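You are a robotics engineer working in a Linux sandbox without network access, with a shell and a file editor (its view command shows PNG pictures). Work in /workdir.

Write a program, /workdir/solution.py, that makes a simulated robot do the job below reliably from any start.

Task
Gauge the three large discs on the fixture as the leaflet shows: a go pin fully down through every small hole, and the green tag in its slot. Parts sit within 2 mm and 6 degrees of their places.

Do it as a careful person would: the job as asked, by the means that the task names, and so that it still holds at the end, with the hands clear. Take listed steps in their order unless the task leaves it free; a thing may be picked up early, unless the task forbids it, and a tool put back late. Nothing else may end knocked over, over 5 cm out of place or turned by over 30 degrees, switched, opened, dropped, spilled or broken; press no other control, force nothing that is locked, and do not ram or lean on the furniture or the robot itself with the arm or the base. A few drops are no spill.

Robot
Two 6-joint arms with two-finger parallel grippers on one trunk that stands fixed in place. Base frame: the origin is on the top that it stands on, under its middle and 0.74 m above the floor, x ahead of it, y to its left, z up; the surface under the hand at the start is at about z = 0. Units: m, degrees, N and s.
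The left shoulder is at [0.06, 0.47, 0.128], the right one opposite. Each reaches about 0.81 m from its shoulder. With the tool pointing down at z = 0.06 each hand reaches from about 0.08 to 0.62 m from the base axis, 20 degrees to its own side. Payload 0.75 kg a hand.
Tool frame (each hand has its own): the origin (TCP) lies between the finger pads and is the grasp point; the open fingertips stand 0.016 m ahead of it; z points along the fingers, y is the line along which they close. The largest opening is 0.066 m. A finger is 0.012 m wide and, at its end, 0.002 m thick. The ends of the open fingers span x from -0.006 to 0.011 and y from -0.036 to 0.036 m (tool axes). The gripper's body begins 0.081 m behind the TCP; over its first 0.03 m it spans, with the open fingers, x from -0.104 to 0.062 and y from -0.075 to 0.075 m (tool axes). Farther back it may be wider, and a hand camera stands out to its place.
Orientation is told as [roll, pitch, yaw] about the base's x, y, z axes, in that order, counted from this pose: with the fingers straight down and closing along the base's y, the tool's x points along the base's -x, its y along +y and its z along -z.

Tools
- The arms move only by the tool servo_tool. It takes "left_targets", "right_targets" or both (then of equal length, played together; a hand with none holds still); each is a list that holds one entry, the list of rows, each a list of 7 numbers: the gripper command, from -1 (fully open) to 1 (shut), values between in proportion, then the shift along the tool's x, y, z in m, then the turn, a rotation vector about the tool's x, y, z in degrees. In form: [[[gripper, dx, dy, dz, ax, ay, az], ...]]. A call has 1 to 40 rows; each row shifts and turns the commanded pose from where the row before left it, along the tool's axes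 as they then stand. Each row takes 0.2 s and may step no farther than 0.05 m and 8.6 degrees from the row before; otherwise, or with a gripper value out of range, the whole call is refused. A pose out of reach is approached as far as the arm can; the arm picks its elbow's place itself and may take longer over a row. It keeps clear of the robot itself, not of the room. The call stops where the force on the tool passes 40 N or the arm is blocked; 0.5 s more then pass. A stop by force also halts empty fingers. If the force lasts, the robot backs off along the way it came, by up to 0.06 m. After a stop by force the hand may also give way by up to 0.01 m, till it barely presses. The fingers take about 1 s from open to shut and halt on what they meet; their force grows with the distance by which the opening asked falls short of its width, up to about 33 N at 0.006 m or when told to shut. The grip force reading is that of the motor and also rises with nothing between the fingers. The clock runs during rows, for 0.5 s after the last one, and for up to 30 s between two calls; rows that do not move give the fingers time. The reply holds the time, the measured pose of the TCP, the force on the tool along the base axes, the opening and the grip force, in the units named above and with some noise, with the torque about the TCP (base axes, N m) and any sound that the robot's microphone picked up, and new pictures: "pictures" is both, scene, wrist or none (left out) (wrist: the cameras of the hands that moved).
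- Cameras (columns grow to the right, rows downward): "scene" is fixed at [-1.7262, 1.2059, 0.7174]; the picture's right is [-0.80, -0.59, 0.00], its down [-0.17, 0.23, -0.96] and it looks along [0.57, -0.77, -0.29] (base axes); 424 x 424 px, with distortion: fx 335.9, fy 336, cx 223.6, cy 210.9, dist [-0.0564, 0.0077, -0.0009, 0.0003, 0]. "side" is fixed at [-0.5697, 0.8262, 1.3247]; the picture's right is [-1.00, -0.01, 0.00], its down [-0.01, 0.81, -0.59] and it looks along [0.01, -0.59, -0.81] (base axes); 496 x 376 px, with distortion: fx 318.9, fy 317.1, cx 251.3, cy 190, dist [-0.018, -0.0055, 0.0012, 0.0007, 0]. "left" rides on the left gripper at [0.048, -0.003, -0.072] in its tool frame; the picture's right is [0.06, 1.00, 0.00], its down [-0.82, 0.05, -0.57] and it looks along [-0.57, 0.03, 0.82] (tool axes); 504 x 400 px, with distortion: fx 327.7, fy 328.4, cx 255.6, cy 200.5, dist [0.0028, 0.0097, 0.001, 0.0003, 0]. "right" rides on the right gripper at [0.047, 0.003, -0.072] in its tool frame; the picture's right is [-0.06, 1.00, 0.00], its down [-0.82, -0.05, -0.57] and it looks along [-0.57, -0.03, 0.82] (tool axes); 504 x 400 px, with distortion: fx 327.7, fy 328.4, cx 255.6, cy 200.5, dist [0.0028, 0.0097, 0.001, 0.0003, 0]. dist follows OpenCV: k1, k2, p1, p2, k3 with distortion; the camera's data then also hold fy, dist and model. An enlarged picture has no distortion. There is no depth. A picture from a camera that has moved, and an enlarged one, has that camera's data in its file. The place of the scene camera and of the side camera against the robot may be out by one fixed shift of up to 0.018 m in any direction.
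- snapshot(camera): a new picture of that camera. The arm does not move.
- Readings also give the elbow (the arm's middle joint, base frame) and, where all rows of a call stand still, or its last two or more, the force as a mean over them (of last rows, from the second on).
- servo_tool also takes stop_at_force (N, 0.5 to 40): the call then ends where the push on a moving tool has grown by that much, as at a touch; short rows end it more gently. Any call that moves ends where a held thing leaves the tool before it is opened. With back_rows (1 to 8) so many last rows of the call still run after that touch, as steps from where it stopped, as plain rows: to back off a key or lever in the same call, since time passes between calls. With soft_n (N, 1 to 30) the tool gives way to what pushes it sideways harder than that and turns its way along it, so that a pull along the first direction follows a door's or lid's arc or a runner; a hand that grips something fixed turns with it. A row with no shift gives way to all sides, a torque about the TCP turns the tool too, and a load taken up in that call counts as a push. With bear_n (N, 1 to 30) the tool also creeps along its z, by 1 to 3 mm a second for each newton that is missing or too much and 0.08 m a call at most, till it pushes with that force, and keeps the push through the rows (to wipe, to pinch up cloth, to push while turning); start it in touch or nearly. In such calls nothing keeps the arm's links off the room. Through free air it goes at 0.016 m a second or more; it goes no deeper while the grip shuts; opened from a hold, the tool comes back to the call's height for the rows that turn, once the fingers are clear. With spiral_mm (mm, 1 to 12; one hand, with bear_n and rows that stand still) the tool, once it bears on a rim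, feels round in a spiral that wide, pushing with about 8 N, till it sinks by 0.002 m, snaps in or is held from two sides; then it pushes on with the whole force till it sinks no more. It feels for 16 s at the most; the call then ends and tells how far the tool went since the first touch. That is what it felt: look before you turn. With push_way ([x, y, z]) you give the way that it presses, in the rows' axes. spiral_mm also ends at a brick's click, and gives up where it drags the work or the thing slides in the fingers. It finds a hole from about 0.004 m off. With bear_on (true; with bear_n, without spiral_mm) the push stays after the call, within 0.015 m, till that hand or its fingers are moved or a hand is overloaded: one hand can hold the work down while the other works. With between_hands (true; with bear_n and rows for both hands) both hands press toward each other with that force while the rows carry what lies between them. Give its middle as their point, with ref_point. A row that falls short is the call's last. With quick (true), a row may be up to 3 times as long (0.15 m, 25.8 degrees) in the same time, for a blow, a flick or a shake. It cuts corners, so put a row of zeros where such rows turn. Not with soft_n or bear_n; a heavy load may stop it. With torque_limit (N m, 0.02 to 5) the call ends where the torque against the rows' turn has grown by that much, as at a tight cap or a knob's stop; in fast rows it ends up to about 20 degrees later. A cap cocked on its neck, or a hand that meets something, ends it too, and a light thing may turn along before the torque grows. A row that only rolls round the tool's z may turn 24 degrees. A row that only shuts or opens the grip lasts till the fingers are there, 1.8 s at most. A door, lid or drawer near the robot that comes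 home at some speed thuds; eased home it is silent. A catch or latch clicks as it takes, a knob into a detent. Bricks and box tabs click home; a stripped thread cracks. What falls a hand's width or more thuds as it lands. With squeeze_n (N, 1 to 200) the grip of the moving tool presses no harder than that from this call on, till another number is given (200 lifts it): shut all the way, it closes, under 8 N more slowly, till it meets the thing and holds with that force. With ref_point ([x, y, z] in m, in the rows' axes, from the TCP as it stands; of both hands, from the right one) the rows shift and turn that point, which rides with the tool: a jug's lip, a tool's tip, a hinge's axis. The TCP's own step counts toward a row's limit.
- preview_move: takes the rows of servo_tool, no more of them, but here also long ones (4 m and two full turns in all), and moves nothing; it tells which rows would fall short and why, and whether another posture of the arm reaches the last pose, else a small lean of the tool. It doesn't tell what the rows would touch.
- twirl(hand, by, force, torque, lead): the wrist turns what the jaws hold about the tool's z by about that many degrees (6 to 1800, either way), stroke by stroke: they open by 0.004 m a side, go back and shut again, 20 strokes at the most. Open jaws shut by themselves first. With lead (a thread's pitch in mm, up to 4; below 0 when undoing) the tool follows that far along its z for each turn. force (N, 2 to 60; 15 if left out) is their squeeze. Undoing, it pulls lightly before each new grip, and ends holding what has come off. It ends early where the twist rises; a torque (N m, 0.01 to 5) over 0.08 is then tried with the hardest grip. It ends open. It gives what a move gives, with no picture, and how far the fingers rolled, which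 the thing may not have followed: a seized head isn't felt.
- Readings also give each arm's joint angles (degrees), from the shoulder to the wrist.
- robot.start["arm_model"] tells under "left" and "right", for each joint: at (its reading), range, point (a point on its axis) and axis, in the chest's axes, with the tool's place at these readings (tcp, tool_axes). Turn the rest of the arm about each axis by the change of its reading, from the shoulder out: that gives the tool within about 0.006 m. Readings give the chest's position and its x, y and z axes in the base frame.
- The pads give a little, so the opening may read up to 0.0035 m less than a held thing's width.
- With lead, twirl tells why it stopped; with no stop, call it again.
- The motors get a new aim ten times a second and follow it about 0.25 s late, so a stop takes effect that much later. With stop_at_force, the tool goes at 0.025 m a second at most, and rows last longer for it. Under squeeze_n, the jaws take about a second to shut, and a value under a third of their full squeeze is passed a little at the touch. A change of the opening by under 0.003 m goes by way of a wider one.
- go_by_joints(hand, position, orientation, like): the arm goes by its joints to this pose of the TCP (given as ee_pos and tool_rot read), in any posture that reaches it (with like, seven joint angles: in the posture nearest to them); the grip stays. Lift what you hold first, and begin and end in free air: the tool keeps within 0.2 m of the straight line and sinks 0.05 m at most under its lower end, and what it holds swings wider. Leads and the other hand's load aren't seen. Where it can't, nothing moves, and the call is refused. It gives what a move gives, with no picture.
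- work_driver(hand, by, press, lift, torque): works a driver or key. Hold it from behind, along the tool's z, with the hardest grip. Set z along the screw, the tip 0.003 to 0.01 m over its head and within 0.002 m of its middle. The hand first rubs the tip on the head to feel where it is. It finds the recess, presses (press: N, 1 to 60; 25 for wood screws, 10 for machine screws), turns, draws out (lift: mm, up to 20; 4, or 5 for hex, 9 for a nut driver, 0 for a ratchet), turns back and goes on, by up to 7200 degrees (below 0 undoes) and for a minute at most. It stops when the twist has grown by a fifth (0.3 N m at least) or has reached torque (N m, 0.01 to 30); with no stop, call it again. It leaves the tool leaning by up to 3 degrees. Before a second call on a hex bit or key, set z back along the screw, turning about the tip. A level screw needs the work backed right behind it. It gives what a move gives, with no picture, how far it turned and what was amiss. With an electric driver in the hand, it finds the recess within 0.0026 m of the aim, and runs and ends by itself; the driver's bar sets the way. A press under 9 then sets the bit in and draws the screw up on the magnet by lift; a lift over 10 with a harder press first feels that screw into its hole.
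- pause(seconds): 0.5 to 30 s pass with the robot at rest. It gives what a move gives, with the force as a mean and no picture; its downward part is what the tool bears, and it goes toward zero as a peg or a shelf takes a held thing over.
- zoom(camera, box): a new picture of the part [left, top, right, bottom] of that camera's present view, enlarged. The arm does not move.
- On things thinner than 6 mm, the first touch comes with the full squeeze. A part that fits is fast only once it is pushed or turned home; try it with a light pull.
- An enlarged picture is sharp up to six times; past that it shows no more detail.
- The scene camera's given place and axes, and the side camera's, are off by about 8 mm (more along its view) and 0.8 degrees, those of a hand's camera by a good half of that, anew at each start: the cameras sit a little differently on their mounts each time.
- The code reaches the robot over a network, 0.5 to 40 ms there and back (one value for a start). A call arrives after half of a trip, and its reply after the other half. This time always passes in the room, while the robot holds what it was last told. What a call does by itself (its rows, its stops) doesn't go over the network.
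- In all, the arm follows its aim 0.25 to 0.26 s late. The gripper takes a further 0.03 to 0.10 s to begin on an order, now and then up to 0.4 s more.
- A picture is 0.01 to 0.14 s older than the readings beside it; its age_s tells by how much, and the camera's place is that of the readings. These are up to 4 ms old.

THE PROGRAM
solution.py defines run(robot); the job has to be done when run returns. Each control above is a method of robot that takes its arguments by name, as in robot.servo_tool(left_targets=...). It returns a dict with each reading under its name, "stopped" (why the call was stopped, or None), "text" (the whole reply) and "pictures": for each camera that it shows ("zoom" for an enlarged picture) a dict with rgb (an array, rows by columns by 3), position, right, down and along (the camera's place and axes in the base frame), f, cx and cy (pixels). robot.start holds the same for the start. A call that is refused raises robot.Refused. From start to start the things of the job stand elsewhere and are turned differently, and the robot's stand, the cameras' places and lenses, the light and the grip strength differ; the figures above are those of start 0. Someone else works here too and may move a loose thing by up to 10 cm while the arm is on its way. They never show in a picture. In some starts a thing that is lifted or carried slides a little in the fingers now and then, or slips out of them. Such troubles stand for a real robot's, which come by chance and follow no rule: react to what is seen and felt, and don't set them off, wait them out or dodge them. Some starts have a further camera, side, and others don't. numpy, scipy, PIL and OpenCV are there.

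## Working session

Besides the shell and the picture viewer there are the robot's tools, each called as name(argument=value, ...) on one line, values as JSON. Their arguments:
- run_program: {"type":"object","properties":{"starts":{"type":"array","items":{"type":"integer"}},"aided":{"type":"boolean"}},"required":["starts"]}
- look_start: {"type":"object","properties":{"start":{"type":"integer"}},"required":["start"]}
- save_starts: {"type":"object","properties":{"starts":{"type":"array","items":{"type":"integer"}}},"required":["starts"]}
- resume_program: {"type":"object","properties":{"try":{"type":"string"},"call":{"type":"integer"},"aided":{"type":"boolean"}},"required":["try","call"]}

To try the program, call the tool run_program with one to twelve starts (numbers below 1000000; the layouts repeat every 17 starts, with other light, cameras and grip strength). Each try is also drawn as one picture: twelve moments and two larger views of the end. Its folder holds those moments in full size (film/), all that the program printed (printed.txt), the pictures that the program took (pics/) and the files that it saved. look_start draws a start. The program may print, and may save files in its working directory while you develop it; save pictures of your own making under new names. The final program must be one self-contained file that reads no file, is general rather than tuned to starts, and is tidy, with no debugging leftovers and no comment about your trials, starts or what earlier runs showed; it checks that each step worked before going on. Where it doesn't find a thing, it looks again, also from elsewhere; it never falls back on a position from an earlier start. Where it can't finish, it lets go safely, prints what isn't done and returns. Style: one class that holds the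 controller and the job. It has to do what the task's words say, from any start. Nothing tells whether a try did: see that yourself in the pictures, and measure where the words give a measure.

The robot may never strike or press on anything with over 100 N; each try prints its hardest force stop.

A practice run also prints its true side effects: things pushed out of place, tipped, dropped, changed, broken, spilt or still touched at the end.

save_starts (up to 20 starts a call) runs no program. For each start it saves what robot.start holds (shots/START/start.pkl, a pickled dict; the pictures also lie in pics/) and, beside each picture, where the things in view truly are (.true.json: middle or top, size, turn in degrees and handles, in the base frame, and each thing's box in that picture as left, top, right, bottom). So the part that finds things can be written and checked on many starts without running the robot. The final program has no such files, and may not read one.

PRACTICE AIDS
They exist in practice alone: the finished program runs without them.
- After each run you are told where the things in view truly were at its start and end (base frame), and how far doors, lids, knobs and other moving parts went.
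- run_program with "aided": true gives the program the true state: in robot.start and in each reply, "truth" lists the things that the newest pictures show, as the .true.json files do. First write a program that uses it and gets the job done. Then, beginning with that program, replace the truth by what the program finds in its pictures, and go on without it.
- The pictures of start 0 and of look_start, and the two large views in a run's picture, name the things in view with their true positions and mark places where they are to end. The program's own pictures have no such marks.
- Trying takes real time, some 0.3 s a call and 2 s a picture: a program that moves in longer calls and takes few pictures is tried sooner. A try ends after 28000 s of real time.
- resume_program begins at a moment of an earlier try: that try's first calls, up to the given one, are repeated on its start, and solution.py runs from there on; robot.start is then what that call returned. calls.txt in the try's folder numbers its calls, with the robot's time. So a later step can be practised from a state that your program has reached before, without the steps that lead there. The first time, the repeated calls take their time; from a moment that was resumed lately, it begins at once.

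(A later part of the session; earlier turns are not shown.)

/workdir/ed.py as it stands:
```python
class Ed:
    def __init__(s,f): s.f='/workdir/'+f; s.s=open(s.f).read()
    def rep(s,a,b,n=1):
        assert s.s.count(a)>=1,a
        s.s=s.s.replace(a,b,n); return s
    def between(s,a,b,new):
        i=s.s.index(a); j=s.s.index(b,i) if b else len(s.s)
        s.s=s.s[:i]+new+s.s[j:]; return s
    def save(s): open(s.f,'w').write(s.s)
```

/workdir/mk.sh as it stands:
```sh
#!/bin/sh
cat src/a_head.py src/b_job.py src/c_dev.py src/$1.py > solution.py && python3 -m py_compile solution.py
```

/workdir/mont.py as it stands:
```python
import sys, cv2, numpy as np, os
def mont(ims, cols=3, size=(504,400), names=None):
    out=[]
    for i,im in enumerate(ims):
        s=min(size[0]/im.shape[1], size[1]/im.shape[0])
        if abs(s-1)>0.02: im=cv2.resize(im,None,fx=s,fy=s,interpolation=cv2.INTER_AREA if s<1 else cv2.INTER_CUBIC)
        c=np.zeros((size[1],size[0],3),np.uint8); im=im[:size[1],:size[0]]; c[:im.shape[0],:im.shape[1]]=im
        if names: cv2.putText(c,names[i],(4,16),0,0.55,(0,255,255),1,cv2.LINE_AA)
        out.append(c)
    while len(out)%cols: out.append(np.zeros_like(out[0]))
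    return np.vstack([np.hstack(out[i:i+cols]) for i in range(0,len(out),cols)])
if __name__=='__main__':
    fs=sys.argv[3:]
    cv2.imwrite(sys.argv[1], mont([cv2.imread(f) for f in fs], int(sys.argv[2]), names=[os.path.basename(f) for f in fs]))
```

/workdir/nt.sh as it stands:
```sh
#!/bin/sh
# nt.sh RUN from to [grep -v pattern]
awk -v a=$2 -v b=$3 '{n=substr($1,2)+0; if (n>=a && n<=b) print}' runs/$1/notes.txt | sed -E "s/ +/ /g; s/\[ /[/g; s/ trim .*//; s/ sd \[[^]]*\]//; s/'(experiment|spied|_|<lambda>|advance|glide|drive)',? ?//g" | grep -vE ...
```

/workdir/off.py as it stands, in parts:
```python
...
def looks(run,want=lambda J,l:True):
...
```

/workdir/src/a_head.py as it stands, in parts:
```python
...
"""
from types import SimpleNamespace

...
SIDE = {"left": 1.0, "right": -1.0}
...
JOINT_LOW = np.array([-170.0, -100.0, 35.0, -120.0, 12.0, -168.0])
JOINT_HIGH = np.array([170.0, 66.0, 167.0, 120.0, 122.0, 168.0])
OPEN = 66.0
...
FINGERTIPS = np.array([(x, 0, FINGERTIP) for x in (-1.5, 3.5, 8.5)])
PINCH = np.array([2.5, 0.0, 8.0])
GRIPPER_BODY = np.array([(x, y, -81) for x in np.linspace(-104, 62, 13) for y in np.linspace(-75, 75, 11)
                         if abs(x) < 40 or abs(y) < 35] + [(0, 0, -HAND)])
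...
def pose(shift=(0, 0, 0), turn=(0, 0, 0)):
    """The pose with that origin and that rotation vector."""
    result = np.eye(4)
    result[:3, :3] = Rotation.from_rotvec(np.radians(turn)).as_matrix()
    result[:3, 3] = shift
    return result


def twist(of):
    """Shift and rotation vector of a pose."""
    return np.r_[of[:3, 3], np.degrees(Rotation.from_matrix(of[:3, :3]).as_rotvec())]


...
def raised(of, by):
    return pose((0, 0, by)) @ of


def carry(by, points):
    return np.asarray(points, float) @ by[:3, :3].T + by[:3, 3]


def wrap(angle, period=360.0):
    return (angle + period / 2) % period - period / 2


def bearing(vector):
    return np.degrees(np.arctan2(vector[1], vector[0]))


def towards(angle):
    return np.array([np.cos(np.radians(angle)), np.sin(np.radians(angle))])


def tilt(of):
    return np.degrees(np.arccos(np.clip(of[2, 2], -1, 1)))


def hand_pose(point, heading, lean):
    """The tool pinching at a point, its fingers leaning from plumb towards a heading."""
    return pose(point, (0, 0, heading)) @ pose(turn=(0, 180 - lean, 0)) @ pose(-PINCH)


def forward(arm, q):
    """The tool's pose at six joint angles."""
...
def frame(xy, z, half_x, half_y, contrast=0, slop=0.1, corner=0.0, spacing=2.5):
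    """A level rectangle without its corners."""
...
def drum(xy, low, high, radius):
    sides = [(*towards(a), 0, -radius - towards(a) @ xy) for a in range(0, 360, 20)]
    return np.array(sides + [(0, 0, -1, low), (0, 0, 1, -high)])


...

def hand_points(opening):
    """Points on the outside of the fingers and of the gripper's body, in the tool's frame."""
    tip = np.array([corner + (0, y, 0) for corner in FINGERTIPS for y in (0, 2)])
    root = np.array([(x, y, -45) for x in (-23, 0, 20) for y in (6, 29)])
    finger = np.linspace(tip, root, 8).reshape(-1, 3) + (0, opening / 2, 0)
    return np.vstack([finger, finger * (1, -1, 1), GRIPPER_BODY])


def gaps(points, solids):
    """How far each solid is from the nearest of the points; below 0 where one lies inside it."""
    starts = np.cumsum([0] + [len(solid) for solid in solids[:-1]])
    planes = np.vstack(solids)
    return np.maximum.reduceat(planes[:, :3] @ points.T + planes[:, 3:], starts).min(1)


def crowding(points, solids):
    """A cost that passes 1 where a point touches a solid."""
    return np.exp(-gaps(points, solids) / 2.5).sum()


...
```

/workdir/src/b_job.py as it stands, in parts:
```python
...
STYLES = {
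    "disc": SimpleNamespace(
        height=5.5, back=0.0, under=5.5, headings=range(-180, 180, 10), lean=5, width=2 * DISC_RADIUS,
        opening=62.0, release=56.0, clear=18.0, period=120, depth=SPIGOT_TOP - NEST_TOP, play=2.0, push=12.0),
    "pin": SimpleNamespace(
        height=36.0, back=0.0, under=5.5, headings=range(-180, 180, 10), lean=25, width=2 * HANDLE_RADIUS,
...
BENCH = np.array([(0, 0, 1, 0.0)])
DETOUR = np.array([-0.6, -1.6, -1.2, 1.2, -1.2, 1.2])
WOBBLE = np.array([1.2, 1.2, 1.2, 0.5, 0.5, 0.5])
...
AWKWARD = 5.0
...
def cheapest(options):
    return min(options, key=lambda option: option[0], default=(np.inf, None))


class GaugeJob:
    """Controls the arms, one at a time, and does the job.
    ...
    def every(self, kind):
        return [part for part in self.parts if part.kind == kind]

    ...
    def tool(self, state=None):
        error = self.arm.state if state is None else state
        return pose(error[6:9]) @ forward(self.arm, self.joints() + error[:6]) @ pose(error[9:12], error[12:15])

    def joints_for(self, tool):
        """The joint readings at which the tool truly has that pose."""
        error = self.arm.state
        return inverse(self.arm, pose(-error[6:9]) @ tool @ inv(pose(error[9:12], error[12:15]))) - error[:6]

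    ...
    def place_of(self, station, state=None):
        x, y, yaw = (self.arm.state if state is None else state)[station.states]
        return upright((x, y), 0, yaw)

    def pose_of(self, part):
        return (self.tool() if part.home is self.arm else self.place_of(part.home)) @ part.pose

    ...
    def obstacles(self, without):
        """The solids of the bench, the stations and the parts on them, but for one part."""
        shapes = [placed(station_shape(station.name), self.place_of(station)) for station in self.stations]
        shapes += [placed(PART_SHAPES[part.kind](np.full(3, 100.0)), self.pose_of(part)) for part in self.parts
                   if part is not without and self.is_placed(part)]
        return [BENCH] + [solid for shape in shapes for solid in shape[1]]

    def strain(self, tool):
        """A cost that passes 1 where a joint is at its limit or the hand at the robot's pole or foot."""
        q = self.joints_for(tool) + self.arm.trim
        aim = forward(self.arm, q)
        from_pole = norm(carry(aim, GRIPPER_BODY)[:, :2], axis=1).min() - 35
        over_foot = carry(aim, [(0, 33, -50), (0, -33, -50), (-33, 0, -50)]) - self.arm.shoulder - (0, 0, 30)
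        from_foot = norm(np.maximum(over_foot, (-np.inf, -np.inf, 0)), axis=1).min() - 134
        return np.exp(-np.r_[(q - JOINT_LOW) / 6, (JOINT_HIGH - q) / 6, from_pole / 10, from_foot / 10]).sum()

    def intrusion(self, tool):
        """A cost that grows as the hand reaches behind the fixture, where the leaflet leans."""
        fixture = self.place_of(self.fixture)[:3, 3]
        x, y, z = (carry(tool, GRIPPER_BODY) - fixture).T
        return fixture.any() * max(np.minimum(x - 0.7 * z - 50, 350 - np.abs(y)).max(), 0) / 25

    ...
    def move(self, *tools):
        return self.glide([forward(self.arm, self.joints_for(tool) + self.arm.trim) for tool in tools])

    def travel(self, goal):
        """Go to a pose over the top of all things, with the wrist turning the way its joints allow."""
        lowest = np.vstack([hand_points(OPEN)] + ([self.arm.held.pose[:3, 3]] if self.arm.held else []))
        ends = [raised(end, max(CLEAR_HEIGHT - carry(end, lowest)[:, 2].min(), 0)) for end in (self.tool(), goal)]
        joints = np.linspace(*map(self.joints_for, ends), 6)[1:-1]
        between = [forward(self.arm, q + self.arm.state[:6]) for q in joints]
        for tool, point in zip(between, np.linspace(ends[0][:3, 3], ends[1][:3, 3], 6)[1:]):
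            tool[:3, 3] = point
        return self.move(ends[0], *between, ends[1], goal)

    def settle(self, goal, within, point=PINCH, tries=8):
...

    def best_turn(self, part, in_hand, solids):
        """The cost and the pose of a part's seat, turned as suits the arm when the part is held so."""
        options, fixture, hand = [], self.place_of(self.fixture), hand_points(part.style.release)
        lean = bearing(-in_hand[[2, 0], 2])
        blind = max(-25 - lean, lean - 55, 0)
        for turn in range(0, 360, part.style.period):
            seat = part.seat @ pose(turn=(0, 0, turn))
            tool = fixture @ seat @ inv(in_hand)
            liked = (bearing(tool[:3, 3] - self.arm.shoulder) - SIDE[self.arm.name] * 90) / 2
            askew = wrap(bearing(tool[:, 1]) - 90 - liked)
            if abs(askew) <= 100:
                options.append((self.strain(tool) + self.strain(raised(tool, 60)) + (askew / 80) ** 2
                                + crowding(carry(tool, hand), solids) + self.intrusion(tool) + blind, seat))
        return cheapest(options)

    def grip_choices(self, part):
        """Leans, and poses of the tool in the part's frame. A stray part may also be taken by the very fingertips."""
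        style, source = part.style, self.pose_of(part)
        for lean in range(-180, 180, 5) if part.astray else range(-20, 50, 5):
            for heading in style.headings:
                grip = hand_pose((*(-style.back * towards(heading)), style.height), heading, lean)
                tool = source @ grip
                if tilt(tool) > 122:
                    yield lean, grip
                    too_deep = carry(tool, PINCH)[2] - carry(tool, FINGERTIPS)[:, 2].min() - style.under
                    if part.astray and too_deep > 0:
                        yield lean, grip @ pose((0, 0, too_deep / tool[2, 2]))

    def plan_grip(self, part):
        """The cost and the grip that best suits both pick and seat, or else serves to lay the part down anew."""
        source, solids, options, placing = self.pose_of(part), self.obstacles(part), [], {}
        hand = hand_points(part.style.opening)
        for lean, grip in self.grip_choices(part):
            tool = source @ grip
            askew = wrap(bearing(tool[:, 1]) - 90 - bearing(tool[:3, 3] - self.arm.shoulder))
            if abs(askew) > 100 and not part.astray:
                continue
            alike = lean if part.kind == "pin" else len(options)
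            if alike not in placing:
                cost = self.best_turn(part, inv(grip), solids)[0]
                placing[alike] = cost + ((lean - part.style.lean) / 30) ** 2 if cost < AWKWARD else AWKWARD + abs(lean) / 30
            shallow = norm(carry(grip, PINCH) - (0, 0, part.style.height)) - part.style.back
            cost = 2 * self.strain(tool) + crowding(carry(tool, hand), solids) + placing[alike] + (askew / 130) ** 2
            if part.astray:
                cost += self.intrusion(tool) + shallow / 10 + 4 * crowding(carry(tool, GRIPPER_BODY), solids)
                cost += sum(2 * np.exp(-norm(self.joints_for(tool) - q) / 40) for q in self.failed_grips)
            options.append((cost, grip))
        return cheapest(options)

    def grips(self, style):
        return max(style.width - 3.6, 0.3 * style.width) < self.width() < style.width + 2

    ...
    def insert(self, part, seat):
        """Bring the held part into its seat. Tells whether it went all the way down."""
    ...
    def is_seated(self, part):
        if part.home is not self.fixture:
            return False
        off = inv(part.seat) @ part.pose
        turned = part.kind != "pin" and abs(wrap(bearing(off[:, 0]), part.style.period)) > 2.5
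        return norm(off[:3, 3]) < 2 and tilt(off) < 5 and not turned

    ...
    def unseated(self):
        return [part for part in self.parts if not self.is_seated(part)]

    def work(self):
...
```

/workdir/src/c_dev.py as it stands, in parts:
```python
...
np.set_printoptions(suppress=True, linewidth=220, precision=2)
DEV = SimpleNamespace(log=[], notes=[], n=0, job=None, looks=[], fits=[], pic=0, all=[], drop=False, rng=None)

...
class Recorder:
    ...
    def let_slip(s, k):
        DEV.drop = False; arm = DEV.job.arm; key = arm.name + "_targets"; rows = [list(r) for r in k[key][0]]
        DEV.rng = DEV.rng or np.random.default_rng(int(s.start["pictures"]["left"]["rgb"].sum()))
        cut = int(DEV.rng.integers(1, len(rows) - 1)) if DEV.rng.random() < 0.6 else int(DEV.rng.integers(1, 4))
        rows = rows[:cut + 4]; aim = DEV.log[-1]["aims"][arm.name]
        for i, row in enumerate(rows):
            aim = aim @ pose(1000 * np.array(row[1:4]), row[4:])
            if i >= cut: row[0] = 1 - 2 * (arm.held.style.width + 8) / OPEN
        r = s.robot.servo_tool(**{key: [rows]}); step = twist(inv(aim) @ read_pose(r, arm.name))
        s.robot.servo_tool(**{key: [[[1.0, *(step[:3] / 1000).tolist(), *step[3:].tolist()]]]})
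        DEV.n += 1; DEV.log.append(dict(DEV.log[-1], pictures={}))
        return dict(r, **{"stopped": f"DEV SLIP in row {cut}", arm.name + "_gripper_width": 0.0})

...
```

```bash
cd /workdir && cat off.py; cat > t19.py <<'EOF'
import pickle,glob,sys,numpy as np
exec(open('src/a_head.py').read()+open('src/b_job.py').read())
np.set_printoptions(suppress=True,precision=0,linewidth=200)
ROB=[drum((-15,0),0,80,48),drum((-15,0),0,1000,30)]+[drum((60,y),0,top,r) for y in (-470,470) for top,r in ((84,110),(150,45))]
for d in sorted(glob.glob('runs/021*')+glob.glob('runs/018*')):
    L=pickle.load(open(d+'/log.pkl','rb'))['log']; rec=[]
    for i,(a,b) in enumerate(zip(L,L[1:])):
        if b['call'][0]!='servo_tool' or 'aims' not in a: continue
        (k,v),=b['call'][1].items(); aim=a['aims'][k[:-8]]; g=[]
        for row in v[0]:
            aim=aim@pose(1000*np.array(row[1:4]),row[4:]); g.append(gaps(carry(aim,hand_points((1-row[0])*33)),ROB))
        g=np.array(g)
        if 'body' in b['text']: print('   ',i+1,b['stack'][-4],g.min(1)[-4:],len(g),b['text'].split('row ')[1][:3])
        else: rec.append((g.min(0),i+1,[s for s in b['stack'] if s not in('spied','_','<lambda>')][-4:-2]))
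    G=np.array([r[0] for r in rec]); print(d,G.min(0),rec[G.min(1).argmin()][1:])
EOF
OMP_NUM_THREADS=1 python3 t19.py
```

```text
"""replay looks of a run offline"""
import glob,pickle,sys,time,copy,numpy as np,cv2
exec(open('src/a_head.py').read()); exec(open('src/b_job.py').read())
from show import files
np.set_printoptions(suppress=True,linewidth=200,precision=2)
def looks(run,want=lambda J,l:True):
    d='runs/'+run if not run.startswith('runs') else run; D=pickle.load(open(d+'/log.pkl','rb')); F=files(d)
    P={p['id']:p for r in D['log'] for p in r.get('pictures',{}).values()}
    for l in D['looks']:
        J=GaugeJob.__new__(GaugeJob); J.__dict__.update(l['job']); J.reading=l['reading']
        for p in J.parts: p.style=STYLES['fallen tag' if p.style.width==50 else p.kind]
        J.__dict__.setdefault('bare',np.ones(BENCH_GRID.shape[:2],np.uint8))
        if not want(J,l): continue
        V=[]
        for i,f in zip(l['ids'],l['free']):
            v=make_view(dict(P[i],rgb=cv2.imread(F[i])[...,::-1])); v.free=cv2.imdecode(f,0); v.slopes=[s*v.free[...,None] for s in v.slopes]; v.id=i; V.append(v)
        yield J,V,l
def draw(v,shape,at,k=2,im=None,col=(255,0,255)):
    if im is None: im=cv2.resize(v.rgb[...,::-1].clip(0,255).astype(np.uint8),None,fx=k,fy=k,interpolation=cv2.INTER_CUBIC)
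    e=np.vstack(shape[0]); e=e[unhidden(e[:,:3],inv(at)[:3,3],shape[1])]
    for u in visible_edges(v,e,at)[1]: cv2.circle(im,(int(round(((u[0]+.5)*k-.5)*16)),int(round(((u[1]+.5)*k-.5)*16))),14,col,-1,cv2.LINE_AA,4)
    return im
runs/018_start15 [100.  96.  17.  51.  18.  42.] (55, ['pick', 'ease'])
runs/018_start17 [75. 81. 23. 33. 28. 57.] (56, ['pick', 'ease'])
runs/018_start18 [106. 111.  50.  79.  42.  76.] (166, ['pick', 'ease'])
runs/018_start19 [119. 102.  10.  55.  50.  77.] (58, ['pick', 'ease'])
runs/018_start20 [117. 105.  52.  79.  32.  67.] (166, ['pick', 'ease'])
runs/018_start22 [135. 107.  56.  86.  28.  70.] (262, ['pick', 'ease'])
runs/018_start24 [ 99. 102.  46.  78.  49.  81.] (60, ['pick', 'ease'])
runs/018_start25 [125. 100.   9.  65.  53.  80.] (93, ['pick', 'ease'])
runs/018_start29 [34.  8. -4. 33. 23. 44.] (54, ['pick', 'settle'])
runs/018_start30 [90. 96. 20. 52. 27. 62.] (61, ['pick', 'ease'])
runs/018_start40 [42. 32. 22. 25.  6. 44.] (16, ['travel', 'move'])
runs/018_start55 [102. 103.   8.  65.  25.  45.] (48, ['pick', 'ease'])
runs/021_start200 [ 91. 106.  23.  52.  29.  62.] (100, ['rise', 'ease'])
    198 travel [9. 3. 2. 2.] 13 12 
    207 pick [11.  1. -2. -2.] 4 2 (
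    213 travel [10.  4. -8. -8.] 13 12 
    230 pick [11. -0. -6. -6.] 4 2 (
    236 travel [9. 3. 2. 2.] 13 12 
    245 pick [10.  1. -4. -4.] 4 2 (
    254 pick [ -4. -12. -15. -15.] 5 2 (
    263 pick [ 8. -1. -1. -1.] 4 2 (
    269 travel [ 10.   4. -10. -10.] 13 12 
    286 pick [-0. -6. -7. -7.] 4 2 (
    295 pick [ -4. -13. -15. -15.] 5 2 (
runs/021_start201 [65. 44. 33. 74.  2. 42.] (283, ['travel', 'move'])
runs/021_start202 [100. 101.  22.  52.  18.  42.] (172, ['travel', 'move'])
runs/021_start203 [ 14. -17.  14.  32.  13.  39.] (137, ['travel', 'move'])
runs/021_start204 [74. 78. 23. 33. 29. 58.] (67, ['rise', 'ease'])
runs/021_start205 [108. 101.  51.  80.  41.  77.] (190, ['rise', 'ease'])
runs/021_start206 [122.  97.  13.  53.  50.  78.] (100, ['advance', 'pick'])
runs/021_start207 [119. 100.  42.  81.  33.  67.] (189, ['rise', 'ease'])
runs/021_start208 [96. 99.  9. 65. 27. 49.] (58, ['pick', 'ease'])
runs/021_start209 [139. 103.  56.  83.  30.  70.] (188, ['rise', 'ease'])
runs/021_start21 [ 91. 101.   7.  63.  26.  48.] (63, ['rise', 'ease'])
runs/021_start55 [ 99. 103.   8.  64.  27.  48.] (63, ['rise', 'ease'])
```

```bash
cd /workdir && cat > /tmp/p2.py <<'EOF'
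import sys; sys.path.insert(0,'/workdir')
from ed import Ed
a=Ed('src/a_head.py')
a.rep('''def hand_points(opening):''','''@lru_cache
def hand_points(opening):''').rep('''from types import''','''from functools import lru_cache
from types import''').save()
e=Ed('src/b_job.py')
e.rep('''DETOUR = ''','''# The robot's pole and the feet of its arms.
TRUNK = [drum((-15, 0), 0, 80, 48), drum((-15, 0), 0, 1000, 30)] + [
    drum((60, y), 0, top, radius) for y in (-470, 470) for top, radius in ((84, 110), (150, 45))]
DETOUR = ''')
e.between('''    def strain(self, tool):''','''    def intrusion''','''    def strain(self, tool, opening=OPEN):
        """A cost that passes 1 where a joint is at its limit or the hand at the robot's trunk."""
        q = self.joints_for(tool) + self.arm.trim
        room = gaps(carry(forward(self.arm, q), hand_points(opening)), TRUNK)
        return np.exp(-np.r_[q - JOINT_LOW, JOINT_HIGH - q, room - 6] / 6).sum()

''')
e.rep('''        return self.move(ends[0], *between, ends[1], goal)
''','''        return self.move(ends[0], *between, ends[1], goal) or norm(twist(inv(goal) @ self.tool())) < 30
''')
e.rep('''            cost = 2 * self.strain(tool) + crowding(carry(tool, hand), solids) + placing[alike] + (askew / 130) ** 2
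''','''            cost = (2 * self.strain(tool, part.style.opening) + crowding(carry(tool, hand), solids)
                    + placing[alike] + (askew / 130) ** 2)
''')
e.rep('''self.strain(tool) + self.strain(raised(tool, 60)) + (askew / 80) ** 2
                                + crowding''','''self.strain(tool, part.style.release) + self.strain(raised(tool, 60)) + (askew / 80) ** 2
                                + crowding''')
e.save()
EOF
python3 /tmp/p2.py; cat > t20.py <<'EOF'
from off import *
import off
np.set_printoptions(precision=0)
for J,V,l in looks('021_start201',lambda J,l:l['ids'][0]==51):
    p=J.parts[4]; J.failed_grips=[]; print(p.astray,J.pose_of(p)[:3,3],J.arm.trim,J.arm.state[:15])
    keep=[]; old=off.cheapest; off.cheapest=lambda o:(keep.append(o),old(o))[1]
    t=time.time(); J.plan_grip(p); print(time.time()-t); S=J.obstacles(p)
    for c,g in sorted(keep[-1],key=lambda o:o[0])[:25]:
        t=J.pose_of(p)@g; q=J.joints_for(t)+J.arm.trim
        print(round(c,1),'lean',round(bearing(-inv(g)[[2,0],2])),'hd',round(bearing(t[:,1])-90),'tilt',round(180-tilt(t)),q,'trunk',gaps(carry(forward(J.arm,q),hand_points(62)),TRUNK).min().round(),'gap',np.sort(gaps(carry(t,hand_points(62)),S))[:3],'place',round(J.best_turn(p,inv(g),S)[0],1))
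EOF
OMP_NUM_THREADS=1 python3 t20.py
```

```text
True [181. 396.  22.] [ 0.  1.  0. -0.  1. -0.] [ 0.  0. -0. -1.  1.  0. -0. -0. -1.  0.  0. -0. -0.  0. -0.]
7.006317138671875
8.7 lean -15 hd -31 tilt 35 [ 69.  -8. 151. -25.  66.  56.] trunk 7.0 gap [-3. -2.  1.] place 0.1
9.1 lean -20 hd -43 tilt 39 [ 68.  -3. 148. -24.  70.  46.] trunk 9.0 gap [-4.  1.  2.] place 0.1
9.4 lean -15 hd -55 tilt 40 [ 73.  -5. 150. -27.  69.  41.] trunk 6.0 gap [-4.  2.  4.] place 0.2
9.4 lean -20 hd -31 tilt 35 [ 65.  -6. 148. -23.  68.  52.] trunk 13.0 gap [-4. -2.  0.] place 0.1
9.4 lean -20 hd -55 tilt 42 [ 71.  -1. 147. -25.  71.  39.] trunk 11.0 gap [-5.  1.  2.] place 0.2
9.4 lean -15 hd -55 tilt 40 [ 73.  -5. 150. -27.  68.  41.] trunk 4.0 gap [-4.  0.  4.] place 0.2
9.6 lean -10 hd -55 tilt 38 [ 75.  -8. 153. -29.  67.  44.] trunk 4.0 gap [-4.  2.  8.] place 0.2
9.6 lean -20 hd -43 tilt 39 [ 68.  -3. 148. -24.  70.  46.] trunk 8.0 gap [-4.  0.  1.] place 0.1
9.6 lean -20 hd -67 tilt 45 [ 73.   1. 147. -27.  72.  33.] trunk 4.0 gap [-4.  2.  6.] place 0.3
9.6 lean 25 hd -235 tilt 44 [  69.    1.  145.  -23.   75. -142.] trunk 12.0 gap [-4.  2.  3.] place 0.3
9.8 lean -20 hd -67 tilt 45 [ 73.   1. 147. -27.  72.  33.] trunk 3.0 gap [-4.  1.  6.] place 0.3
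9.8 lean -15 hd -67 tilt 42 [ 75.  -3. 150. -28.  70.  34.] trunk 3.0 gap [-4.  2. 10.] place 0.3
9.8 lean -25 hd -8 tilt 29 [ 57.  -9. 148. -17.  67.  60.] trunk 5.0 gap [-4. -0.  4.] place 0.1
9.9 lean -20 hd -55 tilt 42 [ 70.  -1. 147. -25.  71.  39.] trunk 10.0 gap [-5.  0.  2.] place 0.2
9.9 lean -10 hd -43 tilt 36 [ 74. -10. 153. -29.  66.  51.] trunk 2.0 gap [-4.  2.  5.] place 0.1
10.0 lean 25 hd -223 tilt 41 [  66.   -1.  146.  -22.   72. -136.] trunk 13.0 gap [-4. -0.  0.] place 0.4
10.0 lean -15 hd -67 tilt 42 [ 75.  -3. 150. -28.  69.  35.] trunk 3.0 gap [-4.  1.  8.] place 0.3
10.0 lean -15 hd -43 tilt 37 [ 71.  -7. 150. -26.  68.  48.] trunk 6.0 gap [-5.  2.  2.] place 0.1
10.0 lean 20 hd -235 tilt 42 [  71.   -2.  148.  -25.   71. -140.] trunk 8.0 gap [-4. -0.  5.] place 0.3
10.1 lean 45 hd -178 tilt 29 [  41.   -4.  142.   -4.   72. -131.] trunk 7.0 gap [-1. -1.  6.] place 1.2
10.2 lean 20 hd -223 tilt 39 [  69.   -4.  148.  -23.   71. -134.] trunk 10.0 gap [-4.  2.  4.] place 0.4
10.3 lean -20 hd -31 tilt 35 [ 66.  -6. 148. -23.  69.  52.] trunk 15.0 gap [-4. -2.  2.] place 0.1
10.4 lean 20 hd -235 tilt 42 [  71.   -2.  148.  -25.   72. -140.] trunk 9.0 gap [-5.  2.  6.] place 0.3
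10.5 lean -15 hd -19 tilt 32 [ 67. -11. 152. -25.  65.  63.] trunk 6.0 gap [-4. -1.  0.] place 0.1
10.7 lean 20 hd -247 tilt 45 [  73.   -0.  148.  -27.   72. -147.] trunk 2.0 gap [-3. -0.  8.] place 0.2
```

```bash
cd /workdir && cat > /tmp/p3.py <<'EOF'
import sys; sys.path.insert(0,'/workdir')
from ed import Ed
e=Ed('src/b_job.py')
e.between('''    def best_turn(self''','''    def grips(self''','''    def best_turn(self, part, in_hand, solids):
        """The cost and the pose of a part's seat, turned as suits the arm when the part is held so.

        There is none for a part that sits skewed in the fingers, or that the hand camera can't see well."""
        options, fixture, opening = [], self.place_of(self.fixture), part.style.release
        lean = bearing(-in_hand[[2, 0], 2])
        blind = max(-25 - lean, lean - 55, 0)
        if blind > 8 or abs(in_hand[1, 2]) > 0.25:
            return cheapest(options)
        for turn in range(0, 360, part.style.period):
            seat = part.seat @ pose(turn=(0, 0, turn))
            tool = fixture @ seat @ inv(in_hand)
            liked = (bearing(tool[:3, 3] - self.arm.shoulder) - SIDE[self.arm.name] * 90) / 2
            askew = wrap(bearing(tool[:, 1]) - 90 - liked)
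            if abs(askew) <= 100:
                options.append((self.strain(tool, opening) + self.strain(raised(tool, 60)) + (askew / 80) ** 2 + blind
                                + crowding(carry(tool, hand_points(opening)), solids) + self.intrusion(tool), seat))
        return cheapest(options)

    def grip_choices(self, part):
        """Leans, and poses of the tool in the part's frame.

        A stray part may also be taken by the very fingertips, and a stray disc with a skew."""
        style, source = part.style, self.pose_of(part)
        leans = range(-180, 180, 5) if part.astray else range(-20, 50, 5)
        skews = (0, -20, 20) if part.astray and part.kind == "disc" else (0,)
        for lean, heading, skew in product(leans, style.headings, skews):
            grip = hand_pose((*(-style.back * towards(heading)), style.height), heading, lean, skew)
            tool = source @ grip
            if tilt(tool) > 122:
                yield lean, grip
                too_deep = carry(tool, PINCH)[2] - carry(tool, FINGERTIPS)[:, 2].min() - style.under
                if part.astray and too_deep > 0:
                    yield lean, grip @ pose((0, 0, too_deep / tool[2, 2]))

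    def plan_grip(self, part):
        """The cost and the grip that best suits both pick and seat, or else serves to lay the part down anew."""
        style, source, solids, options, seating = part.style, self.pose_of(part), self.obstacles(part), [], {}
        for lean, grip in self.grip_choices(part):
            tool = source @ grip
            askew = wrap(bearing(tool[:, 1]) - 90 - bearing(tool[:3, 3] - self.arm.shoulder))
            if abs(askew) > 100 and not part.astray:
                continue
            alike = lean if part.kind == "pin" else len(options)
            if alike not in seating:
                cost = self.best_turn(part, inv(grip), solids)[0]
                seating[alike] = cost + ((lean - style.lean) / 30) ** 2 if cost < AWKWARD else AWKWARD + abs(lean) / 30
            cost = (2 * self.strain(tool, style.opening) + crowding(carry(tool, hand_points(style.opening)), solids)
                    + seating[alike] + (askew / 130) ** 2)
            if part.astray:
                shallow = norm(carry(grip, PINCH) - (0, 0, style.height)) - style.back
                cost += self.intrusion(tool) + shallow / 10 + 4 * crowding(carry(tool, GRIPPER_BODY), solids)
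                cost += sum(2 * np.exp(-norm(self.joints_for(tool) - q) / 40) for q in self.failed_grips)
            options.append((cost, grip))
        return cheapest(options)

''').save()
a=Ed('src/a_head.py')
a.rep('''def hand_pose(point, heading, lean):
    """The tool pinching at a point, its fingers leaning from plumb towards a heading."""
    return pose(point, (0, 0, heading)) @ pose(turn=(0, 180 - lean, 0)) @ pose(-PINCH)''','''def hand_pose(point, heading, lean, skew=0):
    """The tool pinching at a point, its fingers leaning from plumb towards a heading, and by skew to its side."""
    return pose(point, (0, 0, heading)) @ pose(turn=(skew, 0, 0)) @ pose(turn=(0, 180 - lean, 0)) @ pose(-PINCH)''')
a.rep('from types import','from itertools import product\nfrom types import').save()
EOF
python3 /tmp/p3.py; sed -i "s/'hd',round/'skew',round(57*inv(g)[1,2]),'hd',round/; s/\[:25\]/[:10]/" t20.py; OMP_NUM_THREADS=1 python3 t20.py
```

```text
True [181. 396.  22.] [ 0.  1.  0. -0.  1. -0.] [ 0.  0. -0. -1.  1.  0. -0. -0. -1.  0.  0. -0. -0.  0. -0.]
9.899844646453857
6.8 lean -10 skew -19 hd -44 tilt 17 [ 54. -21. 154. -16.  58.  21.] trunk 15.0 gap [3. 6. 8.] place inf
6.8 lean -15 skew -19 hd -44 tilt 19 [ 53. -17. 151. -15.  61.  19.] trunk 17.0 gap [3. 6. 8.] place inf
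6.8 lean -15 skew -19 hd -35 tilt 16 [ 51. -21. 153. -14.  59.  26.] trunk 18.0 gap [4. 5. 6.] place inf
7.0 lean -20 skew -19 hd -35 tilt 18 [ 50. -17. 151. -12.  61.  24.] trunk 22.0 gap [4. 4. 5.] place inf
7.0 lean -10 skew -19 hd -35 tilt 15 [ 53. -25. 156. -16.  56.  29.] trunk 13.0 gap [4. 5. 6.] place inf
7.1 lean -5 skew -19 hd -44 tilt 16 [ 56. -26. 157. -18.  56.  23.] trunk 11.0 gap [3. 6. 7.] place inf
7.2 lean -10 skew -19 hd -54 tilt 20 [ 56. -18. 152. -17.  61.  14.] trunk 11.0 gap [3. 6. 8.] place inf
7.3 lean -10 skew -19 hd -44 tilt 17 [ 54. -21. 155. -16.  58.  21.] trunk 15.0 gap [0. 3. 7.] place inf
7.3 lean -20 skew -19 hd -44 tilt 23 [ 52. -13. 149. -13.  64.  18.] trunk 17.0 gap [3. 6. 6.] place inf
7.3 lean -15 skew -19 hd -54 tilt 24 [ 55. -13. 150. -16.  64.  13.] trunk 11.0 gap [3. 6. 8.] place inf
```

```bash
cd /workdir && cat mkresume.py; cat src/e3.py src/e5.py; sed -n 190,200p runs/021_start201/calls.txt | cut -c1-100
```

```text
"""mkresume.py RUN CALL EXPERIMENT: solution.py that goes on from that call with the job's state of then"""
import sys, pickle, base64, subprocess
run,n,e=sys.argv[1],int(sys.argv[2]),sys.argv[3]
D=pickle.load(open(f'runs/{run}/log.pkl','rb'))
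look=[l for l in D['looks'] if l['call']<=n][-1]; J=look['job']; print('state of call',look['call'])
for a in J['arms']: a.aim=D['log'][n]['aims'][a.name]
subprocess.run(['./mk.sh',e],check=True)
open('solution.py','a').write(f"\n\nimport base64\n_e = experiment\ndef experiment(self):\n    self.__dict__.update(pickle.loads(base64.b64decode({base64.b64encode(pickle.dumps(J))!r})))\n    _e(self)\n")


def experiment(self):
    import re
    left, right = self.arms; r = self.robot; out = {}
    self.park(left); self.park(right)
    arm = right
    for z in (30, 41):
      for lean in (-20, -10, 0, 10, 20, 30, 40):
        line = []
        for askew in (0, 20, 40, 60, 80, 100, 120, 140, -40, -80, -120):
            if z == 30 and (lean > 20 or askew < 0): continue
            rad = 65
            at = lambda d, h: hand_pose((*(arm.shoulder[:2] + d * towards(rad)), h), rad + askew, lean)
            ds = np.arange(260, 75, -5); P = [arm.aim, at(260, 190)] + [at(d, z) for d in ds]
            rows = [np.r_[-1, twist(inv(a) @ b) * (.001, .001, .001, 1, 1, 1)].tolist() for a, b in zip(P, P[1:])]
            try: t = r.preview_move(right_targets=[rows])["text"]
            except r.Refused as e: t = "row 0 " + str(e)
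            m = re.search(r"row (\d+)", t); k = int(m.group(1)) if m else len(rows) + 1
            out[z, lean, askew] = t
            line.append(f"{askew}:{265 - 5 * (k - 2)}{'b' if 'body' in t[:400] else 'o'}")
        if line: note(z, lean, " ".join(line))
    pickle.dump(out, open("prev.pkl", "wb"))


def experiment(self):
    self.get_ready()
    for part in self.every("disc") + self.every("tag") + self.every("pin")[:7]:
        while part.home is not part.arm and part.tries < 3 and part.home is not None:
            part.tries += 1; self.advance(part)
        if part.home is not part.arm: continue
        src = self.pose_of(part)[:3, 3]
        DEV.drop = True
        self.advance(part)
        note("LOST", part.name, src, part.pose[:3, 3])
        self.set_fingers(OPEN)
        for k in (0.7, 0):
            self.travel(self.viewpoint(np.r_[(k * src + (1 - k) * part.pose[:3, 3])[:2], 0], 280)); v = self.views()
            for st in (self.fixture, self.rack if part.kind == "pin" else self.stand): self.track(st, v)
    self.park()
190 256.6 s servo_tool
191 258.7 s servo_tool
192 259.8 s servo_tool
193 262.0 s servo_tool
194 262.0 s snapshot
195 279.7 s servo_tool
196 279.8 s snapshot
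197 279.8 s zoom
198 307.5 s servo_tool
199 310.7 s servo_tool
200 310.7 s snapshot
```

```bash
cd /workdir && python3 - <<'EOF'
from ed import Ed
d=Ed('src/c_dev.py')
d.rep('''        rows = rows[:cut + 4]''','''        if DEV.cuts: cut = min(int(DEV.rng.integers(*DEV.cuts)), len(rows) - 2)
        rows = rows[:cut + 4]''').rep('drop=False, rng=None','drop=False, rng=None, cuts=None').save()
EOF
cat > src/e8.py <<'EOF'


def experiment(self):
    DEV.cuts = (3, 7); dropped = set(); put = self.put
    GaugeJob.unseated = lambda self: [p for p in self.every("disc") if not self.is_seated(p)]
    old = GaugeJob.put
    def put(self, part):
        if part.name not in dropped:
            dropped.add(part.name); DEV.drop = True
        return old(self, part)
    GaugeJob.put = put
    self.work()
    print("tries", [p.tries for p in self.every("disc")])
EOF
cat > src/e9.py <<'EOF'


def experiment(self):
    GaugeJob.get_ready = lambda self: None
    for p in self.parts: p.style = STYLES[p.kind]
    part = self.unseated()[0]; part.tries = 0
    GaugeJob.unseated = lambda self: [p for p in [part] if not self.is_seated(p)]
    self.work()
    print("tries", part.tries)
EOF
python3 mkresume.py 021_start201 194 e9
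```

```text
state of call 194
```

resume_program(try="021_start201", call=193, aided=true)

```text
start 201: the program ran to its end; ended at 1897 s after 388 calls; force stops 1, the hardest at 48 N; side effects: none; picture: runs/023_start201/film.png
truly, at the start (base frame, m): gauged tag middle [0.256, 0.317, 0.041], turned -99.0 degrees; large flange disc middle [0.193, 0.405, 0.027], turned -47.0 degrees; large flange disc middle [0.181, 0.326, 0.027], turned 16.0 degrees; large flange disc middle [0.267, 0.394, 0.027], turned -91.0 degrees; go pin middle [0.3, -0.219, 0.03], turned -95.0 degrees; go pin middle [0.297, -0.254, 0.03], turned -95.0 degrees; go pin middle [0.293, -0.29, 0.03], turned -95.0 degrees; leaflet middle [0.437, 0.062, 0.133], turned -88.0 degrees; pin rack middle [0.261, -0.251, 0.009], turned -95.0 degrees; gauge fixture middle [0.158, 0.04, 0.02], turned -90.0 degrees; disc stand middle [0.222, 0.36, 0.016], turned -99.0 degrees
truly, at the end (base frame, m): gauged tag middle [0.255, 0.316, 0.041], turned -98.0 degrees; large flange disc middle [0.176, 0.398, 0.032], turned -43.0 degrees; go pin middle [0.15, 0.162, 0.044], turned -1.0 degrees; large flange disc middle [0.181, 0.325, 0.027], turned 17.0 degrees; go pin middle [0.261, -0.251, 0.03], turned -95.0 degrees; go pin middle [0.173, 0.148, 0.044], turned -81.0 degrees; large flange disc middle [0.158, 0.148, 0.035], turned -120.0 degrees; go pin middle [0.3, -0.219, 0.03], turned -95.0 degrees; go pin middle [0.297, -0.255, 0.03], turned -95.0 degrees; go pin middle [0.293, -0.29, 0.03], turned -95.0 degrees; disc stand middle [0.221, 0.359, 0.016], turned -98.0 degrees; pin rack middle [0.261, -0.251, 0.009], turned -95.0 degrees; thumb nut middle [0.228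, 0.655, 0.008], turned -90.0 degrees; gearbox cover middle [0.133, 0.685, 0.008], turned -86.0 degrees; thumb nut middle [0.228, 0.72, 0.008], turned -90.0 degrees; gauge fixture middle [0.158, 0.038, 0.02], turned -90.0 degrees
Stopped: disc 2 was lost and not found again. Not done: disc 2.
tries 28
calls 388 pictures 182 time 1897.5
```

```bash
cd /workdir && W=230 ./nt.sh 023_start201 0 150 "settle True|see |=====|right disc" | head -70
```

```text
[0 p0] SEARCH disc 2
[2 p1] stray 4283 0.7 [181.8 394.6 19.9] tilt 36 way -141
[5 p3] stray 315 0.64 [180.5 394.6 24.1] tilt 36 way -140
[5 p3] PLAN left disc cost 6.82 lean -10.0 heading -44.49 q [54. -22. 154. -17. 58. 21.] strain 0.34 gap 2.8
[5 p3] PLAN left disc cost 6.82 lean -10.0 heading -44.49 q [54. -22. 154. -17. 58. 21.] strain 0.34 gap 2.8
[8 p5] stray 1 0.75 [180.7 394. 24.5] tilt 36 way -140 moved [-0.1 -0.6 0.5 0.3 0.1 0.3]
[12 p7] stray 1 0.74 [180.6 393.9 24.6] tilt 36 way -140 moved [-0.1 0. 0.2 0.1 -0. -0.1]
[17 p7] ease (-1.2 1.9 20.6 F3) (-0.9 1.9 16.9 F4) (-0.4 1.3 12.0 F4) (-0.3 0.8 8.0 F5) (0.4 -0.2 2.9 F5) (0.3 -0.1 -0.2 F10)
[18 p7] fingers 0 29.4 32.3
[19 p7] fingers 62.0 61.4 0.1
[22 p7] ease (0.0 -0.0 -18.0 F10) (-1.7 0.8 -15.6 F-7) (-0.4 -0.1 -7.4 F-7) (-0.5 0.7 0.9 F-7)
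[22 p7] SEARCH disc 2
[24 p8] stray 4405 0.59 [186. 395. 16.9] tilt 36 way 72
[27 p10] stray 315 0.61 [185. 398.2 27.3] tilt 48 way -128
[27 p10] PLAN left disc cost 8.53 lean -5.0 heading -51.4 q [63. -12. 150. -24. 66. 30.] strain 0.34 gap -0.1
[27 p10] PLAN left disc cost 8.53 lean -5.0 heading -51.4 q [63. -12. 150. -24. 66. 30.] strain 0.34 gap -0.1
[30 p12] stray 1 0.72 [184.7 397.9 27.6] tilt 48 way -127 moved [-0.1 -0.1 0.6 -0.2 0.4 -0.1]
[34 p14] stray 1 0.64 [184.7 397.6 27.8] tilt 48 way -128 moved [0.2 0. 0.3 0.1 -0. -0.1]
[38 p14] ease (-1.1 -0.0 19.2 F3) (-1.2 1.3 15.6 F4) (-0.6 0.1 11.5 F4) (-0.4 0.4 7.1 F6) (0.3 -0.3 2.5 F15)
[39 p14] fingers 0 29.6 32.0
[40 p14] fingers 62.0 61.0 0.1
[43 p14] ease (0.0 -0.0 -18.0 F14) (-2.6 0.5 -15.9 F-7) (-1.6 -0.3 -7.6 F-7) (-0.6 0.7 0.1 F-7)
[43 p14] SEARCH disc 2
[45 p15] stray 4409 0.61 [185.9 394.1 15.3] tilt 34 way 68
[48 p17] stray 315 0.59 [184.7 396.9 26.7] tilt 46 way -126
[48 p17] PLAN left disc cost 9.03 lean 10.0 heading -229.5 q [60. -9. 147. -20. 69. -153.] strain 0.33 gap 0.32
[48 p17] PLAN left disc cost 9.03 lean 10.0 heading -229.5 q [60. -9. 147. -20. 69. -153.] strain 0.33 gap 0.32
[51 p19] stray 1 0.74 [185.1 396.2 28.1] tilt 46 way -126 moved [0.3 1. 1.2 0.3 0.1 0.4]
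[54 p21] stray 1 0.76 [184.7 396.4 27.8] tilt 46 way -126 moved [-0.3 -0.4 -0.2 -0.1 0.2 -0.1]
[59 p21] ease (0.8 0.8 20.9 F5) (0.7 1.0 15.9 F5) (0.7 0.7 11.7 F5) (-0.3 0.3 6.4 F5) (0.1 -0.8 2.6 F5) (0.2 -1.3 1.4 F24)
[60 p21] fingers 0 42.2 31.0
[62 p23] stray 1 0.71 [183. 394.7 26.4] tilt 41 way -125 moved [0.7 -2.6 0.7 -5.2 -1.9 0.6]
[64 p23] ease (-0.0 0.0 -13.0 F11) (-0.2 0.9 -10.7 F-8) (2.3 -4.8 0.7 F6)
[64 p23] SEARCH disc 2
[66 p24] stray 4495 0.6 [180.9 398.2 18.6] tilt 39 way -147
[69 p26] stray 315 0.61 [179.6 398.4 25.7] tilt 40 way -147
[69 p26] PLAN left disc cost 6.86 lean -20.0 heading -40.1 q [55. -19. 153. -18. 61. 27.] strain 0.25 gap 2.76
[69 p26] PLAN left disc cost 6.86 lean -20.0 heading -40.1 q [55. -19. 153. -18. 61. 27.] strain 0.25 gap 2.76
[72 p28] stray 1 0.78 [179.8 398. 25.9] tilt 40 way -147 moved [-0.1 -0.4 0.1 0.3 -0. 0. ]
[75 p30] stray 1 0.74 [180. 397.8 26. ] tilt 40 way -147 moved [-0. -0.3 0.1 0.1 -0. -0.1]
[81 p30] ease (1.8 2.2 20.3 F3) (0.2 1.9 16.6 F5) (0.3 0.6 12.6 F4) (0.6 -0.5 7.4 F5) (-0.4 -0.1 2.4 F5) (-0.3 -0.2 -0.0 F11)
[82 p30] fingers 0 40.8 32.0
[84 p32] stray 1 0.58 [179.7 396.6 26. ] tilt 40 way -123 moved [-1. -0.5 0.6 14.6 -3.9 -1.2]
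[86 p32] ease (0.0 -0.0 -13.1 F6) (-0.8 0.9 -5.7 F-8) (-1.1 1.1 0.3 F-8)
[86 p32] LAY disc 2 lean -5.99
[87 p32] STOPPED ['work', 'put', 'lay_down', 'travel', 'move', ] stopped in row 1 (left hand): the held thing left the tool; the commanded pose is now the measured one
[87 p32] LAY done False [1. 2. 13.] tilt 159 way -74
[87 p32] SEARCH disc 2
[89 p33] stray 4369 0.74 [172.2 391.7 19.8] tilt 29 way -140
[92 p35] stray 315 0.75 [172.5 392. 22.7] tilt 30 way -142
[92 p35] PLAN left disc cost 6.02 lean -20.0 heading -63.54 q [71. -4. 148. -24. 70. 29.] strain 1.6 gap -0.79
[92 p35] PLAN left disc cost 6.02 lean -20.0 heading -63.54 q [71. -4. 148. -24. 70. 29.] strain 1.6 gap -0.79
[93 p35] TEXT ['work', 'pick', 'travel', 'move', ] left hand out of reach, approached as far as the arm can: row 12 (row 12: the arm would meet the robot's body; short by 0.018 m and 0.0 degrees)
[95 p37] stray 1 0.78 [172.1 391.8 22.9] tilt 29 way -142 moved [-0.1 -0.3 0.4 -0.2 -0.1 0.2]
[96 p37] TEXT ['work', 'pick', 'move', ] left hand out of reach, approached as far as the arm can: row 1 (row 1: the arm would meet the robot's body; short by 0.023 m and 0.0 degrees)
[96 p37] SEARCH disc 2
[98 p38] stray 4527 0.74 [172.4 392. 21.2] tilt 30 way -139
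[101 p40] stray 315 0.75 [172.2 392.2 22.6] tilt 30 way -142
[101 p40] PLAN left disc cost 7.49 lean 25.0 heading -243.53 q [70. -1. 146. -22. 73. -152.] strain 1.36 gap -1.81
[101 p40] PLAN left disc cost 7.49 lean 25.0 heading -243.53 q [70. -1. 146. -22. 73. -152.] strain 1.36 gap -1.81
[104 p42] stray 1 0.79 [171.7 391.9 23.1] tilt 29 way -142 moved [-0.1 -0.2 0.7 -0.2 -0.1 0.4]
[105 p42] TEXT ['work', 'pick', 'move', ] left hand out of reach, approached as far as the arm can: row 4 (row 4: the arm would meet the robot's body; short by 0.014 m and 0.0 degrees)
[105 p42] SEARCH disc 2
[107 p43] stray 4123 0.77 [172.4 392.7 20. ] tilt 30 way -139
[110 p45] stray 315 0.76 [171.9 392.5 22.6] tilt 30 way -142
[110 p45] PLAN left disc cost 7.74 lean -10.0 heading -52.04 q [72. -13. 154. -26. 64. 40.] strain 0.98 gap -2.71
[110 p45] PLAN left disc cost 7.74 lean -10.0 heading -52.04 q [72. -13. 154. -26. 64. 40.] strain 0.98 gap -2.71
[111 p45] TEXT ['work', 'pick', 'travel', 'move', ] left hand out of reach, approached as far as the arm can: row 12 (row 12: the arm would meet the robot's body; short by 0.021 m and 0.0 degrees)
[113 p47] stray 1 0.77 [172.2 392.1 22.5] tilt 29 way -142 moved [0.5 -0. -0. -0.2 -0.2 0.3]
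[114 p47] TEXT ['work', 'pick', 'move', ] left hand out of reach, approached as far as the arm can: row 1 (row 1: the arm would meet the robot's body; short by 0.029 m and 1.0 degrees)
```

```bash
cd /workdir && W=230 ./nt.sh 023_start201 115 400 "settle True|see |=====|right disc|stray [0-9][0-9][0-9][0-9]|SEARCH|stray 1 " | uniq -f2 | cut -c1-170 | head -70; python3 show.py 023_start201 4 0.9 7 10 14 21 23 30 32 35
```

```text
[119 p50] stray 315 0.76 [172.1 392.5 22.6] tilt 30 way -142
[119 p50] PLAN left disc cost 9.02 lean -10.0 heading -42.38 q [48. -25. 155. -10. 57. 13.] strain 0.31 gap 1.0
[130 p54] ease (0.5 1.2 19.7 F6) (0.7 1.1 15.7 F5) (0.9 0.1 11.7 F6) (0.4 0.6 7.5 F6) (-0.4 0.0 2.5 F4) (0.6 -0.6 1.1 F22)
[131 p54] STOPPED ['work', 'pick', 'set_fingers', ] stopped in row 1 (left hand): the force on the tool passed its limit at 48 N (the readings are from after the stop); t
[131 p54] fingers 0 27.0 0.1
[132 p54] fingers 62.0 62.0 0.0
[135 p54] ease (0.0 -0.0 -18.0 F3) (1.5 -0.0 -10.8 F-7) (1.0 0.5 -2.7 F-6) (1.1 0.7 1.3 F-6)
[152 p63] stray 315 0.56 [159.4 70.3 20.9] tilt 179 way 11
[152 p63] PLAN left disc cost 16.52 lean -125.0 heading 0.35 q [101. 30. 106. -58. 73. 135.] strain 0.06 gap -4.44
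[153 p63] TEXT ['work', 'pick', 'travel', 'move', ] left hand out of reach, approached as far as the arm can: row 12 (row 12: the arm would meet the robot's body; short b
[158 p66] stray 315 0.54 [159.3 69.9 20.6] tilt 177 way -29
[163 p69] stray 315 0.51 [159.3 69.9 20.4] tilt 176 way -45
[168 p72] stray 315 0.53 [159.3 70.1 20.4] tilt 176 way -36
[173 p75] stray 315 0.53 [159.1 70.6 19.4] tilt 169 way -49
[178 p78] stray 315 0.54 [159. 70.3 20.9] tilt 179 way 10
[183 p81] stray 315 0.51 [159.1 70.5 21.6] tilt 179 way 43
[188 p84] stray 315 0.53 [159.5 70.3 20.9] tilt 177 way -24
[193 p87] stray 315 0.51 [159.9 -10.7 20.6] tilt 177 way -38
[198 p90] stray 315 0.54 [159. 69.8 20.5] tilt 178 way -25
[203 p93] stray 315 0.59 [159.2 69.3 16.4] tilt 171 way -62
[203 p93] PLAN left disc cost 19.71 lean 175.0 heading -119.38 q [79. 18. 107. -8. 50. -35.] strain 0.01 gap -5.03
[217 p97] ease (0.6 1.9 21.7 F3) (0.1 -0.6 14.7 F3) (0.0 0.3 13.7 F3) (0.9 0.4 9.6 F4) (0.2 -0.5 4.7 F3) (0.2 -0.3 2.7 F10) (0.2 -0.2 2.7 F10) (0.2 -0.1 2.7 F12)
[218 p97] fingers 0 41.2 32.1
[223 p99] STOPPED ['work', 'pick', 'rise', 'ease', ] stopped in row 2 (right hand): the held thing left the tool; the commanded pose is now the measured one
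[223 p99] ease (-0.2 0.0 -13.0 F6) (-0.4 -1.5 -11.1 F-22) (-0.2 -2.3 -5.8 F-23) (-1.3 5.5 15.7 F1)
[228 p102] stray 315 0.64 [154.3 -6.9 19.3] tilt 178 way 42
[228 p102] PLAN left disc cost 21.92 lean -150.0 heading -139.77 q [67. 28. 94. 34. 54. -92.] strain 0.0 gap -5.97
[237 p107] stray 315 0.52 [158.9 70.5 19.5] tilt 169 way -43
[242 p110] stray 315 0.55 [158.9 70.4 18.4] tilt 170 way -103
[247 p113] stray 315 0.51 [158.8 70.6 19.8] tilt 168 way -52
[252 p116] stray 315 0.47 [159.5 -10.6 20.8] tilt 177 way -33
[257 p119] stray 315 0.49 [158.9 70. 20.5] tilt 175 way -33
[262 p122] stray 315 0.55 [160.2 -12.4 16.7] tilt 172 way -36
[262 p122] PLAN left disc cost 18.04 lean 175.0 heading -98.95 q [81. 34. 80. -8. 66. -14.] strain 0.01 gap -4.67
[276 p126] ease (-0.6 1.3 17.3 F2) (-0.9 -0.5 12.7 F4) (-1.0 -0.2 9.1 F4) (-0.8 0.0 4.2 F5) (0.3 -0.0 1.9 F10) (0.3 0.1 1.9 F12)
[277 p126] fingers 0 41.2 31.6
[284 p128] ease (-0.3 -0.1 -13.0 F10) (0.0 -0.3 -12.9 F-17) (-0.1 -1.6 -11.1 F-21) (-0.5 -3.7 -7.9 F-23) (-0.7 -5.3 -3.9 F-25) (0.1 3.6 19.2 F-4)
[289 p131] stray 315 0.6 [154.3 -7.1 20.1] tilt 179 way 19
[289 p131] PLAN left disc cost 19.28 lean -150.0 heading -129.8 q [68. 25. 99. 36. 47. -86.] strain 0.0 gap -5.36
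[298 p136] stray 315 0.5 [158.6 70.4 20.4] tilt 165 way -55
[303 p139] stray 315 0.53 [158.7 69.8 20.9] tilt 178 way -27
[308 p142] stray 315 0.51 [158.6 70.3 19.8] tilt 168 way -51
[313 p145] stray 315 0.48 [159.3 -10.8 20.7] tilt 177 way -38
[318 p148] stray 315 0.5 [158.7 69.8 21. ] tilt 177 way -24
[323 p151] stray 315 0.51 [159.8 -11.9 18.2] tilt 174 way -12
[330 p155] stray 315 0.54 [158.1 69.6 20.7] tilt 178 way -21
[337 p159] stray 315 0.49 [158.3 69.3 20.9] tilt 177 way -38
[343 p162] stray 315 0.17 [411.5 21.2 16.7] tilt 114 way 3
[351 p166] stray 315 0.55 [157.3 69.2 20.5] tilt 177 way -41
[357 p169] stray 210 0.23 [159.2 -85.1 52.1] tilt 125 way 23
[366 p173] stray 210 0.29 [160.2 -86.8 44.7] tilt 124 way -176
[376 p178] stray 315 0.23 [172.2 398.6 35.1] tilt 121 way -131
```

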